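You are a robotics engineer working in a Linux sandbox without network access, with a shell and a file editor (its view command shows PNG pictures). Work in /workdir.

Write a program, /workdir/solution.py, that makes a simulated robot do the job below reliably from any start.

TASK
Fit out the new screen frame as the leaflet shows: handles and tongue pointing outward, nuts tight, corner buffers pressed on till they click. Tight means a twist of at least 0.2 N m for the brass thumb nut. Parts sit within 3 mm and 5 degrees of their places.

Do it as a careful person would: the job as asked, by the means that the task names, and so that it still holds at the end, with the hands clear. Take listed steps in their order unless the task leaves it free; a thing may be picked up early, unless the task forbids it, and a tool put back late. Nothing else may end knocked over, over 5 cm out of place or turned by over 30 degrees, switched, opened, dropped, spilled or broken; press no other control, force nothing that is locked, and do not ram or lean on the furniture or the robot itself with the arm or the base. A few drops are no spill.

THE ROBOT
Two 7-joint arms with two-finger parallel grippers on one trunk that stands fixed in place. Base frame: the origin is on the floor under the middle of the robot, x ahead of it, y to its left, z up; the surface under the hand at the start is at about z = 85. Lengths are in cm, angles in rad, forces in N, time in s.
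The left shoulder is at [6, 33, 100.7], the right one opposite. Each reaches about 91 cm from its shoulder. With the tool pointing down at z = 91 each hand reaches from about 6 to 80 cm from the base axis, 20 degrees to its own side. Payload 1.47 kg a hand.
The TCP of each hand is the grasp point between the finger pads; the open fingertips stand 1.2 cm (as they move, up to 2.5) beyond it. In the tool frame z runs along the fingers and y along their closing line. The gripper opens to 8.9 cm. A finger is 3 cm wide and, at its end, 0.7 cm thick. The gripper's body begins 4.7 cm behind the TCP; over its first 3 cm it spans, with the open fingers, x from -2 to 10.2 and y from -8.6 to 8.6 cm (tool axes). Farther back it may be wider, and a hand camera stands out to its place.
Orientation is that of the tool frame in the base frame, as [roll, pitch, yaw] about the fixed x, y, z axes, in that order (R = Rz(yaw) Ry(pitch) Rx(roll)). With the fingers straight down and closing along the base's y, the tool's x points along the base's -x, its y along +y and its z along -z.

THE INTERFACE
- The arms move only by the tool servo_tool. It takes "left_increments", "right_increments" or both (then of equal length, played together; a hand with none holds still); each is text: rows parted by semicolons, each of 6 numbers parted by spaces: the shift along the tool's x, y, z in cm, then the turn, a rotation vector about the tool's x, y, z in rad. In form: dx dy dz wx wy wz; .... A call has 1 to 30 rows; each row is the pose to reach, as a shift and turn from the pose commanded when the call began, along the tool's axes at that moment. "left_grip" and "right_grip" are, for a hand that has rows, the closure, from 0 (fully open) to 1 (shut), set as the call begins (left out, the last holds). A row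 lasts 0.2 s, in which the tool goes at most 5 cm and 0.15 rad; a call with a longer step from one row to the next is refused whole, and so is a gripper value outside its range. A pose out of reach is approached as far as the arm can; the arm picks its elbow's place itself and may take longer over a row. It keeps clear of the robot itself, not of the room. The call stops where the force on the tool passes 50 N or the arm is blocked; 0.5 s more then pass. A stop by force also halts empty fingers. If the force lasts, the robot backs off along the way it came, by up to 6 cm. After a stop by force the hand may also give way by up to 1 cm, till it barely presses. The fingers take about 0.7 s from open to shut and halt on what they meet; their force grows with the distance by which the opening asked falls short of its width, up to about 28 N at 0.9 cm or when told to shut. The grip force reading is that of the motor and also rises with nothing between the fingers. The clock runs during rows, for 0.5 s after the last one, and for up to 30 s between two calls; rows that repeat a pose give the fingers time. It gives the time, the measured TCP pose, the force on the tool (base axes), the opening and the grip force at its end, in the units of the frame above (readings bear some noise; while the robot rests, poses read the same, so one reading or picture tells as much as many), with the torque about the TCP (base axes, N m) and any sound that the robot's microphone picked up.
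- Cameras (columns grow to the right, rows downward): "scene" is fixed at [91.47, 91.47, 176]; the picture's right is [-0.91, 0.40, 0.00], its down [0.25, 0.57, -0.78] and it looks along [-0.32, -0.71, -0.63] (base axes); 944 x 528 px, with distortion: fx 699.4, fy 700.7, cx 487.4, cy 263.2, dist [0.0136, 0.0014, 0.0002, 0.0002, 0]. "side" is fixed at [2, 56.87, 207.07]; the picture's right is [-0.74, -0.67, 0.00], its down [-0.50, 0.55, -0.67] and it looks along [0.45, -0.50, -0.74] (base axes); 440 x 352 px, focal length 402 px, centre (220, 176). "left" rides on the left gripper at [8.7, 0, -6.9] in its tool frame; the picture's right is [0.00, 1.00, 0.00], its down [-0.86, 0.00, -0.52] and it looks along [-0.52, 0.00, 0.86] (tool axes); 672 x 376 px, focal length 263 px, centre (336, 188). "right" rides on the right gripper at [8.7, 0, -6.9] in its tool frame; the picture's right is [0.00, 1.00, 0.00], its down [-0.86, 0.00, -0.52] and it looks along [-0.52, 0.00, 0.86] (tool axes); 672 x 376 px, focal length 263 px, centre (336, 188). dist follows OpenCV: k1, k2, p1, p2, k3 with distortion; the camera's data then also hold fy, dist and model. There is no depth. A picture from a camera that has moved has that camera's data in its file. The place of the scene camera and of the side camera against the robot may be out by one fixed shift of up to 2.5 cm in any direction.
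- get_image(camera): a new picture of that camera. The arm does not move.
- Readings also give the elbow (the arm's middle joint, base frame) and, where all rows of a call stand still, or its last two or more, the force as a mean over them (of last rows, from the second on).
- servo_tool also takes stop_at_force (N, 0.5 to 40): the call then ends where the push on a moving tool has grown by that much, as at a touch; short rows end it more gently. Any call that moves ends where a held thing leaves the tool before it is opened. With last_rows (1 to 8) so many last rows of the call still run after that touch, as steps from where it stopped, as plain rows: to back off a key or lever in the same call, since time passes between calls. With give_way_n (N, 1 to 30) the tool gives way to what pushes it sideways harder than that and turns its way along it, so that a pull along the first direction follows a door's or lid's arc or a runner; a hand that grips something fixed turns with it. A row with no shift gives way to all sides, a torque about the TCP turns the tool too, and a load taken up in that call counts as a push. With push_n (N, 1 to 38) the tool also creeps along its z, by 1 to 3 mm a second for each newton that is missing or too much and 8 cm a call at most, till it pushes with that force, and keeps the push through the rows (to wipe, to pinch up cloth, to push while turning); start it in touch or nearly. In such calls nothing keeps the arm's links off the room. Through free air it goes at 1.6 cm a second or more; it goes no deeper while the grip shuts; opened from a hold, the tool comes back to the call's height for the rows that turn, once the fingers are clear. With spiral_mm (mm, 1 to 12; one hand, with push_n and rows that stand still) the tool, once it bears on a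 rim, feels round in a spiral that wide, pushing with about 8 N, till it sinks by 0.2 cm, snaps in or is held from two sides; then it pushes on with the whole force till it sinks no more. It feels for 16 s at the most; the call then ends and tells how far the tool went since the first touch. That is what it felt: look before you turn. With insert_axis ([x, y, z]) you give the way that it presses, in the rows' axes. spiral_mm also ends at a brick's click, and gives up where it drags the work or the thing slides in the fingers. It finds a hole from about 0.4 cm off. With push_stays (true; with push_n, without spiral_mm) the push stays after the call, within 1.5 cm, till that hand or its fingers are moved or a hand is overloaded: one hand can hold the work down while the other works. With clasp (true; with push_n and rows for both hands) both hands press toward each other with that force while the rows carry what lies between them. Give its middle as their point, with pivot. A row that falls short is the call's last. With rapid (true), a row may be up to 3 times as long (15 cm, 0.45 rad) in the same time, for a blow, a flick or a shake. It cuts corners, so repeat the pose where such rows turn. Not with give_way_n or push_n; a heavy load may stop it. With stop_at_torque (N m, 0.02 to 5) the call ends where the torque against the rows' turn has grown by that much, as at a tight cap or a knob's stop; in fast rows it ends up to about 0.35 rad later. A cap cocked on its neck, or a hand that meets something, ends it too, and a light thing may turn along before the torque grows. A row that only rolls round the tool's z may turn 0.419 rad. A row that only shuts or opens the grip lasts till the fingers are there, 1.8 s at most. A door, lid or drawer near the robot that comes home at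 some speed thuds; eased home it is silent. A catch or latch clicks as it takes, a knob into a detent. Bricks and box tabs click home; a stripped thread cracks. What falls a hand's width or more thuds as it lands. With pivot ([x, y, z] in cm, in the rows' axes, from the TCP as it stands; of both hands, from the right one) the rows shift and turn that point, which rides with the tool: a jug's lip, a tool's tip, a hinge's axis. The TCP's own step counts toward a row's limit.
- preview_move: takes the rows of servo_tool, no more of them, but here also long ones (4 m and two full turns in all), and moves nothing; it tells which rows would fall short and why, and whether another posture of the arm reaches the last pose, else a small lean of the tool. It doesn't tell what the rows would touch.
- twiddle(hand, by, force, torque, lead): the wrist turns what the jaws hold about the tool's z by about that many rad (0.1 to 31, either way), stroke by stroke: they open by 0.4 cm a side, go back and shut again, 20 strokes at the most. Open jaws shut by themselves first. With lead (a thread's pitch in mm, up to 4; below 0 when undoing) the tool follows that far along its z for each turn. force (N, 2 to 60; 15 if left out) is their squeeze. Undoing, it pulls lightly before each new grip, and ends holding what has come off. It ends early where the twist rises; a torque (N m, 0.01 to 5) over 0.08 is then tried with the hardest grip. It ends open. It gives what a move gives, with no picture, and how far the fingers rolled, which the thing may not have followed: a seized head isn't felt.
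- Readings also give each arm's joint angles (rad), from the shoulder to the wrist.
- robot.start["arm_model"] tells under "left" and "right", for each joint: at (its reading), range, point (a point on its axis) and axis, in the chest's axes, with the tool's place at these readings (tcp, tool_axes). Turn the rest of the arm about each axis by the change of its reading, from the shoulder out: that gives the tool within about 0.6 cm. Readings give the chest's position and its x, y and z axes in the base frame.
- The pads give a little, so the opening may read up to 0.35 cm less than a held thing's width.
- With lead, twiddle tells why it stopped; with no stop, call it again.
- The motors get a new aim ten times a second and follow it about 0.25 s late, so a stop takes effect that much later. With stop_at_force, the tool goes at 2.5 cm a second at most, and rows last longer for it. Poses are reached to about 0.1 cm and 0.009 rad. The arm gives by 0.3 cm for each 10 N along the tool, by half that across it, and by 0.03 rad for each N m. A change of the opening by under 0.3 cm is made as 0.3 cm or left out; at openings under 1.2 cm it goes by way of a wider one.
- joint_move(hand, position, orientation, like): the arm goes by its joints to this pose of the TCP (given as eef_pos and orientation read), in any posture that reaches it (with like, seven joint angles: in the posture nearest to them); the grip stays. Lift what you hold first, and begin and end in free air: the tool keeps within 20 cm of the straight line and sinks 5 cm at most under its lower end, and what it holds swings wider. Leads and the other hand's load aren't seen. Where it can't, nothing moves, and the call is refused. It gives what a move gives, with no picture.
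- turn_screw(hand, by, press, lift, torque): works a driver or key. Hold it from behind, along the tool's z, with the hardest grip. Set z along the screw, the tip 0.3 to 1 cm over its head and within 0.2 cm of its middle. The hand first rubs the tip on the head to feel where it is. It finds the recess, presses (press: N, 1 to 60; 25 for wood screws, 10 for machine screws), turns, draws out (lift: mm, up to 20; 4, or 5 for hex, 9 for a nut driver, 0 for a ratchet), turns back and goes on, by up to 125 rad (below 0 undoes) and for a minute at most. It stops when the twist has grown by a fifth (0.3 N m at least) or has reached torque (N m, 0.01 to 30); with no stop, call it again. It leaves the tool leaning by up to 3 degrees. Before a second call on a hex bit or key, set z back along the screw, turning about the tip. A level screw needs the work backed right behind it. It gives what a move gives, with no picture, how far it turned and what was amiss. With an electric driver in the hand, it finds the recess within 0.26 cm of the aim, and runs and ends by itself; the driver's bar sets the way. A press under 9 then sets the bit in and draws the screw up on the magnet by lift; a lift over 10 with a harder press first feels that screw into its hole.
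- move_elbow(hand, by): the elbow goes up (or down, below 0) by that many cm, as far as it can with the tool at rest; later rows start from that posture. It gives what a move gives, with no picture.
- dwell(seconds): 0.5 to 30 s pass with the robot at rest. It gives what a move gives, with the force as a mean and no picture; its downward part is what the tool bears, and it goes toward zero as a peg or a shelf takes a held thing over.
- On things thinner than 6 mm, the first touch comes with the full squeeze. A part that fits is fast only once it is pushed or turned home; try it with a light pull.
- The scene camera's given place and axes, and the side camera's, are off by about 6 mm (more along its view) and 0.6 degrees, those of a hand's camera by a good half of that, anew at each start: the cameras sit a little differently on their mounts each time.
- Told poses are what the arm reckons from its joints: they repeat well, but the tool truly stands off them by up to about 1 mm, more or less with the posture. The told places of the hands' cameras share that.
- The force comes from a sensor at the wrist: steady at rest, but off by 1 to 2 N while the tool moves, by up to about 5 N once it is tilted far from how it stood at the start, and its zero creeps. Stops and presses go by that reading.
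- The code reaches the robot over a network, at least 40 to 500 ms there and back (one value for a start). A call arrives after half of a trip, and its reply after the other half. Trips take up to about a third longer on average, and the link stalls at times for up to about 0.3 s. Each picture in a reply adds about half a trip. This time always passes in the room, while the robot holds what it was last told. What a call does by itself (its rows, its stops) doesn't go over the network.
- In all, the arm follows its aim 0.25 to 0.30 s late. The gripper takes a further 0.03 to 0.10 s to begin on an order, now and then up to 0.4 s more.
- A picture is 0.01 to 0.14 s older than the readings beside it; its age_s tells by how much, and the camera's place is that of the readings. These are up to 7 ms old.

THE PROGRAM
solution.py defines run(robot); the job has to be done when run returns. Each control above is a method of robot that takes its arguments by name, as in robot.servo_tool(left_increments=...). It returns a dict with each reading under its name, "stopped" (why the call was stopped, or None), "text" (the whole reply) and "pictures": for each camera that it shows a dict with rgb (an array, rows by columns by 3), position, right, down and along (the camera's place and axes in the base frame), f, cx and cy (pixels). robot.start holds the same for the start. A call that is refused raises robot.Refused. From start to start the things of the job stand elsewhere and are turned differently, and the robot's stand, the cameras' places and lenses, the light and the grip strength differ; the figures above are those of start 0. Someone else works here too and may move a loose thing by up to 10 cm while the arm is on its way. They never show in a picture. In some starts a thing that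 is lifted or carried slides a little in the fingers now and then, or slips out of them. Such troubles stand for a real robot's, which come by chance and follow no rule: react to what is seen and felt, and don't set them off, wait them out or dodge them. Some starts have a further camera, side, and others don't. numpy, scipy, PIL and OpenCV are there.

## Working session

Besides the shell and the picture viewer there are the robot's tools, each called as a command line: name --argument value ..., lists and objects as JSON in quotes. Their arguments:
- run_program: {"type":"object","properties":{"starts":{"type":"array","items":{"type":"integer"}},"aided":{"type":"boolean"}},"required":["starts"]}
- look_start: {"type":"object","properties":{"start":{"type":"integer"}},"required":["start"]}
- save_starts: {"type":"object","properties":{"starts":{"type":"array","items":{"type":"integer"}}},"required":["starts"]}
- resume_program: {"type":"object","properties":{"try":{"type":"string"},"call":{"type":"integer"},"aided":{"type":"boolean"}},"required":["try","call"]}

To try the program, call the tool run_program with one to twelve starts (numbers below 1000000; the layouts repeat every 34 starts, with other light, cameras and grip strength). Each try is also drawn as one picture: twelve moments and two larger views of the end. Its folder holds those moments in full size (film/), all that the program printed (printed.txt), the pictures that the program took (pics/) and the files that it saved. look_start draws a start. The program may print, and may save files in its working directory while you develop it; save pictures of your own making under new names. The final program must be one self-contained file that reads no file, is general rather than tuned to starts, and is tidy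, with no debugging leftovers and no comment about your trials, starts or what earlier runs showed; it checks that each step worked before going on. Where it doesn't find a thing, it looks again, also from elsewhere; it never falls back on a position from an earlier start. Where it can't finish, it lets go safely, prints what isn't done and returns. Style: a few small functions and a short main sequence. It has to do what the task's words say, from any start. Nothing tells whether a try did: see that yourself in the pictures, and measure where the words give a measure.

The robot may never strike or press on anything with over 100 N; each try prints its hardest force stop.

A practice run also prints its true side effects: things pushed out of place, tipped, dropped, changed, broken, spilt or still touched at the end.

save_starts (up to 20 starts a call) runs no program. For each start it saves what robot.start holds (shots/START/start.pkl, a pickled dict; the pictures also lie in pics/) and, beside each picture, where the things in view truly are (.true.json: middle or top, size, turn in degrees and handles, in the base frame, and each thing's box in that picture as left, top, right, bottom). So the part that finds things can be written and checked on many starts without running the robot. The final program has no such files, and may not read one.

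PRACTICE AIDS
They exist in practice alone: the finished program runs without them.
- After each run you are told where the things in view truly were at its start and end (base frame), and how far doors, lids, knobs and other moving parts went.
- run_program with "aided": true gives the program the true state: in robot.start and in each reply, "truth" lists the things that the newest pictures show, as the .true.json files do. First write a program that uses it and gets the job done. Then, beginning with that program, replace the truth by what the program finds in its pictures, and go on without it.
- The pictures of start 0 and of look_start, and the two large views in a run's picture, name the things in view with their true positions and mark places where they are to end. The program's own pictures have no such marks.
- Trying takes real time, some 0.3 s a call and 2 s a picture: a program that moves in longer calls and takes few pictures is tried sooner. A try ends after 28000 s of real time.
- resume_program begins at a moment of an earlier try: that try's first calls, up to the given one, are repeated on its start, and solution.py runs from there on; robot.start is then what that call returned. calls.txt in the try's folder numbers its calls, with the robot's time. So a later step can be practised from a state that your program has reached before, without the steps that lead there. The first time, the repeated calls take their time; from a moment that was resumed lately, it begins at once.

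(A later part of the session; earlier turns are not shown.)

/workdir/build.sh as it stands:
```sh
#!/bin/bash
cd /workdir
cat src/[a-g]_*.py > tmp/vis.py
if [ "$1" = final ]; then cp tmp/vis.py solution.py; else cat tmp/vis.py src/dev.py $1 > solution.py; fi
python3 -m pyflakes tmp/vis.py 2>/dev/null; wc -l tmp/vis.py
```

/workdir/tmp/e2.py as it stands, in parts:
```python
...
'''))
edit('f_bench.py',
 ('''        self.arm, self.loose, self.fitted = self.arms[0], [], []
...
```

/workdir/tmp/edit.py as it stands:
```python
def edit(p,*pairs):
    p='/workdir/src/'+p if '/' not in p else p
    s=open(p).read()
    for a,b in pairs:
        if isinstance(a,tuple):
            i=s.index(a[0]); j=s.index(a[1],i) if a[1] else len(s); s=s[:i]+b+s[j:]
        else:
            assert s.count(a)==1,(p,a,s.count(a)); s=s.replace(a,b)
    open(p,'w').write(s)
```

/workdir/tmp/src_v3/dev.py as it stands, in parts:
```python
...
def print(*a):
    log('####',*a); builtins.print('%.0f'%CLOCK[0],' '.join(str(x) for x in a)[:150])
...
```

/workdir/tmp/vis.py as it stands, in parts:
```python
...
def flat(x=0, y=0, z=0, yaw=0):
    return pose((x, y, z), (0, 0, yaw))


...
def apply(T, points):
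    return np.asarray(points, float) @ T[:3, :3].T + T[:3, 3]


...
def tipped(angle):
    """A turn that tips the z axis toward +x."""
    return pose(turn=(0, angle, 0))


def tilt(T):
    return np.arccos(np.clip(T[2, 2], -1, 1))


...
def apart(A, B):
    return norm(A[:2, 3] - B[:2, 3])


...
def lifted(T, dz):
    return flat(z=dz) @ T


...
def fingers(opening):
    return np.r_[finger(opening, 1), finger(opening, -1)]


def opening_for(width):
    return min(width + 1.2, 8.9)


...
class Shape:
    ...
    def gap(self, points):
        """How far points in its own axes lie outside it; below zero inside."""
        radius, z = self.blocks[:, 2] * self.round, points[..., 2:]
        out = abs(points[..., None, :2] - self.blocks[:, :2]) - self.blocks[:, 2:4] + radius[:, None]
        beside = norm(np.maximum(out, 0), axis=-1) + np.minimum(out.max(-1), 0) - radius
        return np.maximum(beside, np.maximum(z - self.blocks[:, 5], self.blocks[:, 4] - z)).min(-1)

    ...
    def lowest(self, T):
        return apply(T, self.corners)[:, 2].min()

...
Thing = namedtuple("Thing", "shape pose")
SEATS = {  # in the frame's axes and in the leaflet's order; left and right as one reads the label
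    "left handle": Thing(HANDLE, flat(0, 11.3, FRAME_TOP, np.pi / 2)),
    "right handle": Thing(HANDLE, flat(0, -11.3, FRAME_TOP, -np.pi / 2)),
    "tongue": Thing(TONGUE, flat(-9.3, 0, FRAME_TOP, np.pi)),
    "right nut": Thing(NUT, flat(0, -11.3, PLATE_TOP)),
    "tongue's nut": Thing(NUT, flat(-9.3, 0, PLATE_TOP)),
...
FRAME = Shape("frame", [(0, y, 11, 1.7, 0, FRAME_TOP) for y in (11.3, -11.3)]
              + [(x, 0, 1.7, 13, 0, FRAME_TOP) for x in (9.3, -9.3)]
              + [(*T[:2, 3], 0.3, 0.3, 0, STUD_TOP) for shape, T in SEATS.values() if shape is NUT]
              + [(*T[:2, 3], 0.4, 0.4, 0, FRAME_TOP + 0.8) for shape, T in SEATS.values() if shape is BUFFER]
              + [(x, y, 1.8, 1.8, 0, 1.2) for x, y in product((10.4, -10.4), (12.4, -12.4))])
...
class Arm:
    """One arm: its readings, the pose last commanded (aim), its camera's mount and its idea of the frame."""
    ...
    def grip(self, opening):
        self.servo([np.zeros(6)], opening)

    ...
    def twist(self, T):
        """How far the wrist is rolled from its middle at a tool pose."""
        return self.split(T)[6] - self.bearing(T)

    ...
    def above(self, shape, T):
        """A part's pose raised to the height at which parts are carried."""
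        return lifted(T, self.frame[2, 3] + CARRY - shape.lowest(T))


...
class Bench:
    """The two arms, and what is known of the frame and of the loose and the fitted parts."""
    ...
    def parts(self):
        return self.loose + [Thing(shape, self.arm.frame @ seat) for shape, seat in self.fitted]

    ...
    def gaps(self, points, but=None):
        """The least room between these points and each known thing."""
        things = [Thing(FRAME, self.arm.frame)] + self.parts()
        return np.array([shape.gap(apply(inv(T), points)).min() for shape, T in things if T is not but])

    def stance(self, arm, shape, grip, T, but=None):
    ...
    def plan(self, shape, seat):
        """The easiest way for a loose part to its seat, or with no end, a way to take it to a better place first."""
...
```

```bash
cd /workdir/tmp; cat t_plan.py | head -50; cat > e4.py <<'EOF'
from edit import edit
edit('f_bench.py',
('''        """The least room between these points and each known thing."""
        things = [Thing(FRAME, self.arm.frame)] + self.parts()
        return np.array([shape.gap(apply(inv(T), points)).min() for shape, T in things if T is not but])
''','''        """The least room between each known thing and these points, which come down from above."""
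        things = [Thing(FRAME, self.arm.frame)] + self.parts()
        path = np.vstack([points + (0, 0, up) for up in (0, 0.8, 1.6, 2.4)])
        return np.array([shape.gap(apply(inv(T), path)).min() for shape, T in things if T is not but])
'''))
EOF
python3 e4.py; cd ..; cp tmp/vis.py tmp/vis_old.py; ./build.sh
```

```text
import sys,time; sys.path.insert(0,'tmp')
from vis import *
np.set_printoptions(precision=1,suppress=True,linewidth=200)
def bench(nfit):
    B=Bench.__new__(Bench); B.arms=[]
    for s,y in (('left',33),('right',-33)):
        a=Arm.__new__(Arm); a.side=s; a.shoulder=np.array([6,y,100.7]); a.frame=flat(67.5,1,86.4); B.arms.append(a)
    B.arm=B.arms[0]; B.tried=[]; B.fitted=[Thing(s.shape,B.arm.frame@s.pose) for s in list(SEATS.values())[:nfit]]
    B.loose=[Thing(NUT,flat(67,y,86.2)) for y in (-19,-31)]+[Thing(BUFFER,flat(61,y,86.2)) for y in (-19,-25,-31,34.5)]
    return B
def test(n,T,rounds=3):
    B=bench(n); seat=list(SEATS.values())[n]; sh=seat.shape; B.loose=[p for p in B.loose if p.shape is not sh or n<6]
    for k in range(rounds):
        B.loose.append(Thing(sh,T)); t=time.time(); w=B.plan(sh,B.arm.frame@seat.pose); g=w.grip.pose
        B.loose=[p for p in B.loose if apart(p.pose,w.start)>0.01]
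        s='%s %s tilt %.0f: %s cost %.1f gc %.1f w %.1f lean %.0f slant %.0f tip %s %.1fs'%(sh.name,w.start[:3,3],np.degrees(tilt(w.start)),w.arm.side,w.cost,w.grip.cost,w.grip.width,np.degrees(np.arctan2(g[2,0],-g[2,2])),np.degrees(slant(w.start@g)),apply(g,(0,0,fingertip(w.grip.width))),time.time()-t)
        if w.end is not None: print('  '*k+s,'DIRECT'); break
        w.arm.load=Thing(sh,inv(g)); w.arm.width=w.grip.width; T=B.landing(w.arm); print('  '*k+s,'->',T[:3,3],'%.0f st %.0f'%(np.degrees(tilt(T)),w.arm.stretch(T@g)))
        if tilt(T)<0.6: T=flat(*T[:2,3],86.2,heading(T))
for s in (HANDLE,TONGUE,NUT,BUFFER):
    t=time.time(); print(len(s.spare_grips),'%.1f'%(time.time()-t),end='; ')
print()
test(2,flat(64.6,-0.1,87.6,0.14)@pose(turn=(np.pi,0,0)))
test(2,flat(64.74,-3.82,87,np.radians(-150))@tipped(-0.33))
test(2,flat(62.26,-4.53,87.28,np.pi)@tipped(-0.54))
test(4,flat(59.7,-15.6,87.8)@tipped(np.pi))
test(4,flat(53.9,1,90.7)@tipped(np.pi))
test(4,flat(70,3,87.74,1)@tipped(np.pi/2))
test(5,flat(67,-25,86.2))
test(9,flat(60.9,-21.6,87.4,-2.3)@tipped(np.pi/2))
test(9,flat(74,-25,87.4,0.3)@tipped(np.pi/2))
test(0,flat(74,24,87.4,0.3)@tipped(np.pi))
957 tmp/vis.py
```

```bash
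cd /workdir; cat > tmp/t_cmp.py <<'EOF'
import sys,time; sys.path.insert(0,'tmp')
import vis,vis_old,numpy as np
from multiprocessing import Pool
np.set_printoptions(precision=1,suppress=True,linewidth=200)
def bench(V,n):
    B=V.Bench.__new__(V.Bench); B.arms=[]
    for s,y in (('left',33),('right',-33)):
        a=V.Arm.__new__(V.Arm); a.side=s; a.shoulder=np.array([6,y,100.7]); a.frame=V.flat(67.5,1,86.4); B.arms.append(a)
    B.arm=B.arms[0]; B.tried=[]; B.fitted=list(V.SEATS.values())[:n]
    L=[(V.HANDLE,V.flat(74,34.5,87,-np.pi/2)),(V.HANDLE,V.flat(74,24.2,87,-np.pi/2)),(V.TONGUE,V.flat(78,-25,86.2,np.pi))]+[(V.NUT,V.flat(67,y,86.2)) for y in (-25,-31,-19)]+[(V.BUFFER,V.flat(61,y,86.2)) for y in (34.5,-31,-19,-25)]
    B.loose=[V.Thing(*p) for p in L[n:]]
    return B
def desc(V,B,n):
    seat=list(V.SEATS.values())[n]; t=time.time()
    try: w=B.plan(seat.shape,B.arm.frame@seat.pose)
    except V.Setback as e: return str(e),0
    g=w.grip.pose; B.loose=[p for p in B.loose if V.apart(p.pose,w.start)>0.01]
    drag=B.gaps(V.apply(w.start@g,V.fingers(V.opening_for(w.grip.width)))).min()<0
    return '%s %s c%.0f lean %.0f tw %.1f %s%s'%(w.arm.side,w.start[:3,3],w.cost,np.degrees(np.arctan2(g[2,0],-g[2,2])),w.arm.twist(w.start@g),'direct' if w.end is not None else 'detour',' DRAG' if drag else ''),time.time()-t
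def case(k):
    out=[]
    for V in (vis_old,vis):
        if k<10: out.append(desc(V,bench(V,k),k)); continue
        rng=np.random.default_rng(k); n=rng.choice([5,9]); B=bench(V,n); sh=B.loose[0].shape; B.loose=B.loose[1:]
        while 1:
            T=V.flat(rng.uniform(55,78),rng.uniform(-22,-12),0,rng.uniform(0,6.3))@V.tipped(rng.choice([0,0,np.pi/2])); T=V.lifted(T,86.2-sh.lowest(T))
            P=V.apply(T,sh.corners)
            if min(s.gap(V.apply(V.inv(U),P)).min() for s,U in [V.Thing(V.FRAME,B.arm.frame)]+B.parts())>0.05: break
        B.loose.append(V.Thing(sh,T)); d=desc(V,B,n); out.append((sh.name+' t%.0f '%np.degrees(V.tilt(T))+d[0],d[1]))
    return k,out
with Pool(4) as p:
    R=p.map(case,range(90))
for k,(a,b) in R:
    if k<10 or a[0]!=b[0]: print(k,a[0],'|',b[0] if a[0]!=b[0] else 'same','%.1f %.1f'%(a[1],b[1]))
print(sum('DRAG' in a[0] for k,(a,b) in R),sum('DRAG' in b[0] for k,(a,b) in R),max(b[1] for k,(a,b) in R))
EOF
OMP_NUM_THREADS=1 python3 tmp/t_cmp.py
```

```text
0 left [74.  34.5 87. ] c37 lean 0 tw -0.0 direct | same 0.1 0.3
1 left [74.  24.2 87. ] c34 lean 30 tw 0.1 direct | same 0.1 0.2
2 right [ 78.  -25.   86.2] c33 lean 20 tw -0.1 direct | same 0.1 0.3
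3 right [ 67.  -31.   86.2] c33 lean 0 tw -0.0 direct | same 0.1 0.2
4 right [ 67.  -31.   86.2] c32 lean 0 tw -0.0 direct | same 0.1 0.3
5 right [ 67.  -19.   86.2] c53 lean 0 tw 1.1 detour | same 4.8 10.4
6 left [61.  34.5 86.2] c32 lean 20 tw 0.2 direct | same 0.4 0.6
7 right [ 61.  -19.   86.2] c32 lean 20 tw 0.0 direct | same 0.3 0.6
8 right [ 61.  -19.   86.2] c30 lean 0 tw 0.0 direct | same 0.3 0.5
9 right [ 61.  -25.   86.2] c31 lean 10 tw 0.1 direct | same 0.2 0.4
27 nut t0 right [ 63.2 -14.5  86.2] c61 lean 30 tw 1.1 detour DRAG | nut t0 right [ 63.2 -14.5  86.2] c62 lean 20 tw 1.1 detour DRAG 5.8 13.6
32 buffer t0 right [ 68.2 -18.2  86.2] c32 lean 10 tw 1.3 direct | buffer t0 right [ 68.2 -18.2  86.2] c32 lean 20 tw 1.3 direct 0.3 0.7
38 nut t0 right [ 60.7 -14.8  86.2] c37 lean 15 tw 1.1 detour | nut t0 right [ 60.7 -14.8  86.2] c63 lean 0 tw 1.3 detour DRAG 6.1 14.8
45 buffer t90 right [ 66.7 -14.2  87.4] c61 lean 60 tw -1.5 detour DRAG | buffer t90 right [ 66.7 -14.2  87.4] c63 lean 60 tw -1.5 detour DRAG 3.8 8.6
48 nut t0 right [ 68.7 -16.9  86.2] c29 lean 15 tw 1.3 detour | nut t0 right [ 68.7 -16.9  86.2] c31 lean 15 tw 1.3 detour 5.1 11.0
49 nut t0 right [ 68.6 -18.1  86.2] c54 lean 10 tw 1.3 detour | nut t0 right [ 68.6 -18.1  86.2] c54 lean 20 tw 1.4 detour 4.6 10.0
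52 buffer t0 right [ 60.6 -12.5  86.2] c68 lean 60 tw 1.4 detour DRAG | buffer t0 right [ 60.6 -12.5  86.2] c69 lean 60 tw 1.4 detour DRAG 7.1 16.3
61 nut t0 right [ 72.8 -15.3  86.2] c61 lean 30 tw 1.1 detour DRAG | nut t0 right [ 72.8 -15.3  86.2] c62 lean 30 tw 1.1 detour DRAG 4.1 8.4
62 nut t0 right [ 72.2 -14.2  86.2] c61 lean 30 tw 1.3 detour DRAG | nut t0 right [ 72.2 -14.2  86.2] c65 lean 10 tw 1.3 detour DRAG 4.2 8.9
65 nut t0 right [ 66.9 -18.3  86.2] c54 lean 20 tw 1.2 detour | nut t0 right [ 66.9 -18.3  86.2] c54 lean 30 tw 1.2 detour 4.5 8.9
85 buffer t0 right [ 65.9 -17.4  86.2] c6 lean 20 tw 1.2 direct | buffer t0 right [ 65.9 -17.4  86.2] c7 lean 40 tw 1.2 direct 0.3 0.7
6 7 16.34270215034485
```

```bash
cd /workdir; sed -i 's/for up in (0, 0.8, 1.6, 2.4)/for up in (0, 1.2, 2.4)/' src/f_bench.py; ./build.sh final; awk 'length>120' solution.py; grep -n -i "open(\|pickle\|truth\|debug\|start [0-9]\|trial\|practice" solution.py; python3 -c "import solution"; sed -n '/^def confirm/,/^def free_hand/p' solution.py
```

```text
957 tmp/vis.py
def confirm(arm, shape, T):
    """Make sure by sight that a part is still at T, and give its exact pose; a toppled one is only felt."""
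    seen = locate([arm.look()], shape, [T]) if tilt(T) < 0.8 else T
    expect(seen is not None and apart(seen, T) < 0.5, f"the {shape.name} is no longer there")
    return seen


def grasp(bench, shape, way):
    """Lower the fingers round a loose part and grip it."""
    arm, grip = bench.use(way.arm), way.grip.pose
    bench.tried.append(way.start @ grip)
    arm.go(arm.above(shape, way.start) @ grip, opening=opening_for(way.grip.width))
    T, arm.tare = confirm(arm, shape, way.start), arm.force[2]
    tool = T @ grip
    clear = pose(2.5 * ((0, 0, 1) - tool[:3, 1] * tool[2, 1])) @ tool
    arm.move(arm.above(shape, T) @ grip, clear, tool, step=0.5, stop_at_force=5)
    expect(abs(arm.tool - tool)[2, 3] < 0.3, "the fingers met something")
    T = confirm(arm, shape, T)
    arm.grip(0)
    expect(abs(arm.width - way.grip.width) < 0.4, f"the {shape.name} is not in the grip")
    T = confirm(arm, shape, T)
    arm.load, arm.load_width, arm.clicked = Thing(shape, inv(arm.tool) @ T), arm.width, False


def drag_clear(bench, shape, T):
    """Drag a hemmed-in part toward free room, with the shut fingertips on its top."""
    def room(points, shift):
        return sum(min(bench.gaps(points + share * shift).min(), 0.2 + 2 * share) for share in np.linspace(0, 1, 5))

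    corners, middle = apply(T, shape.corners), apply(T, shape.middle)
    arm, top = bench.nearest(middle), np.r_[middle[:2], corners[:, 2].max()]
    shift = max((3 * flat(yaw=yaw)[:3, 0] for yaw in np.arange(16) * np.pi / 8), key=lambda way: room(corners, way))
    tools = [arm.pointing(top + share * shift, fingertip(0), roll)
             for share, roll in product((0, 0.15, 0.3), np.arange(-4, 4) * np.pi / 8)]
    tool = max(tools, key=lambda tool: room(apply(tool, fingers(0)), 0 * shift))
    arm.go(lifted(tool, CARRY), opening=0)
    arm.move(lifted(tool, middle[2] - top[2]), step=0.4, stop_at_force=3)
    arm.push(4, 4)
    arm.move(pose(shift) @ arm.aim, step=0.2, push_n=4, stop_at_force=6)
    expect(not arm.stopped, f"the {shape.name} is wedged in")


def is_fast(arm, force, rises):
    """Draw the load up a little. If it resists with this force, it is let back and counts as a load no longer."""
    rest = arm.aim
    for rise in rises:
        arm.go(lifted(rest, rise))
        if arm.tare - arm.force[2] > force:
            arm.load = None
            arm.move(rest)
            return True
    return False


def carry(arm, T):
    """Lift the load and bring it over pose T."""
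    shape, hold = arm.load
    if is_fast(arm, 5, [0.8]):
        release(arm)
        raise Setback(f"the {shape.name} is stuck fast")
    arm.go(arm.above(shape, arm.aim @ hold) @ inv(hold), step=1.5)
    arm.go(arm.above(shape, T) @ inv(hold))


def release(arm):
    """Open the fingers and raise them clear of everything."""
    arm.load = None
    arm.grip(opening_for(arm.width))
    arm.move(lifted(arm.aim, max(0, arm.frame[2, 3] + CARRY + 3.5 - arm.aim[2, 3])), step=1.5)


def align(arm, seat):
    """See the load and the frame in one picture. Gives the tool pose at which the load is home on its seat."""
    view, (shape, hold) = arm.look(), arm.load
    slid = [lifted(arm.tool @ hold, -down) for down in (0, 0.4, 0.8, 1.2)]
    least, play = (0.4, (0.005, 0.5, 0.01)) if shape.round else (0.6, (0.3, 0.5, 0.12))
    part = locate([view], shape, slid, least, play)
    expect(part is not None, f"the {shape.name} has shifted in the fingers")
    arm.load, arm.tare = Thing(shape, inv(arm.tool) @ part), arm.force[2]
    home = refit_frame(view, arm.frame) @ seat
    return (pose(home[:3, 3] - part[:3, 3]) if shape.round else home @ inv(part)) @ arm.tool


def lower(arm, home):
    """Lower the load till it touches. While it stays too high, push it on, and then feel round for the hole."""
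    within = {NUT: STUD_TOP - PLATE_TOP + 0.3, BUFFER: 0.5}.get(arm.load.shape, 0.3)
    arm.go(lifted(home, arm.aim[2, 3] - home[2, 3] - 0.5))
    arm.move(lifted(home, -0.3), step=0.25, stop_at_force=4 if arm.load.shape is NUT else 7)
    for help_on in ({"rows": 10, "give_way_n": 2}, {"rows": 2, "spiral_mm": 3}, None):
        arm.push(1.5, 8, give_way_n=1.5)
        if arm.tool[2, 3] - home[2, 3] < within:
            return
        expect(help_on, f"the {arm.load.shape.name} does not go on")
        arm.push(10, **help_on)


def screw_nut(arm):
    """Start the nut on its stud, run it down in long strokes and tighten it."""
    axis = arm.load.pose[:3, 3] * [1, 0, 0]
    slid = arm.load.pose[2, 3] - NUT.grips[0].pose[2, 3]
    for _ in range(14):
        angle = 2.3 + arm.twist(arm.aim)
        arm.roll(angle, axis, sink=0.1 * angle / (2 * np.pi), stop_at_torque=0.1)
        if arm.stopped:
            break
        expect(not arm.load or is_fast(arm, 1.3, [0.3, 0.5, 0.7]), "the nut has not caught the thread")
        arm.grip(3.8)
        arm.roll(-4.6, axis, sink=slid)
        arm.grip(0)
        slid = 0
    arm.load = None
    arm.grip(3.8)
    arm.roll(arm.twist(arm.aim) - 0.8, axis)
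    arm.read(arm.robot.twiddle(hand=arm.side, by=6.3, lead=1, torque=0.28))
    expect("torque" in (arm.stopped or ""), "the nut is not tight")


def press_buffer(arm):
    """Press the buffer harder and harder till it clicks, then ease off."""
    arm.load = None
    for force in (12, 18, 24, 30, 36):
        if not arm.clicked:
            arm.push(force, 7, give_way_n=2)
    arm.push(1.5, 12, give_way_n=1.5)


def fit_part(bench, seat, way):
    """Bring the load onto its seat, fasten it, let go and check by sight that it sits there."""
    arm, shape = bench.arm, seat.shape
    on_already = shape.round and apart(way.start, way.end) < 0.5
    if not on_already:
        carry(arm, way.end)
        lower(arm, align(arm, seat.pose))
    if shape is NUT:
        screw_nut(arm)
    if shape is BUFFER:
        press_buffer(arm)
        expect(arm.clicked or on_already, "the buffer has not clicked")
    release(arm)
    view = arm.look()
    home = refit_frame(view, arm.frame) @ seat.pose
    T = locate([view], shape, [home], 0.6, (0.3, 0.1, 0.02))
    expect(T is not None and norm(T[:3, 3] - home[:3, 3]) < 0.4, f"the {shape.name} is not on its seat")
    bench.fitted.append(seat)


def free_hand(bench):
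```

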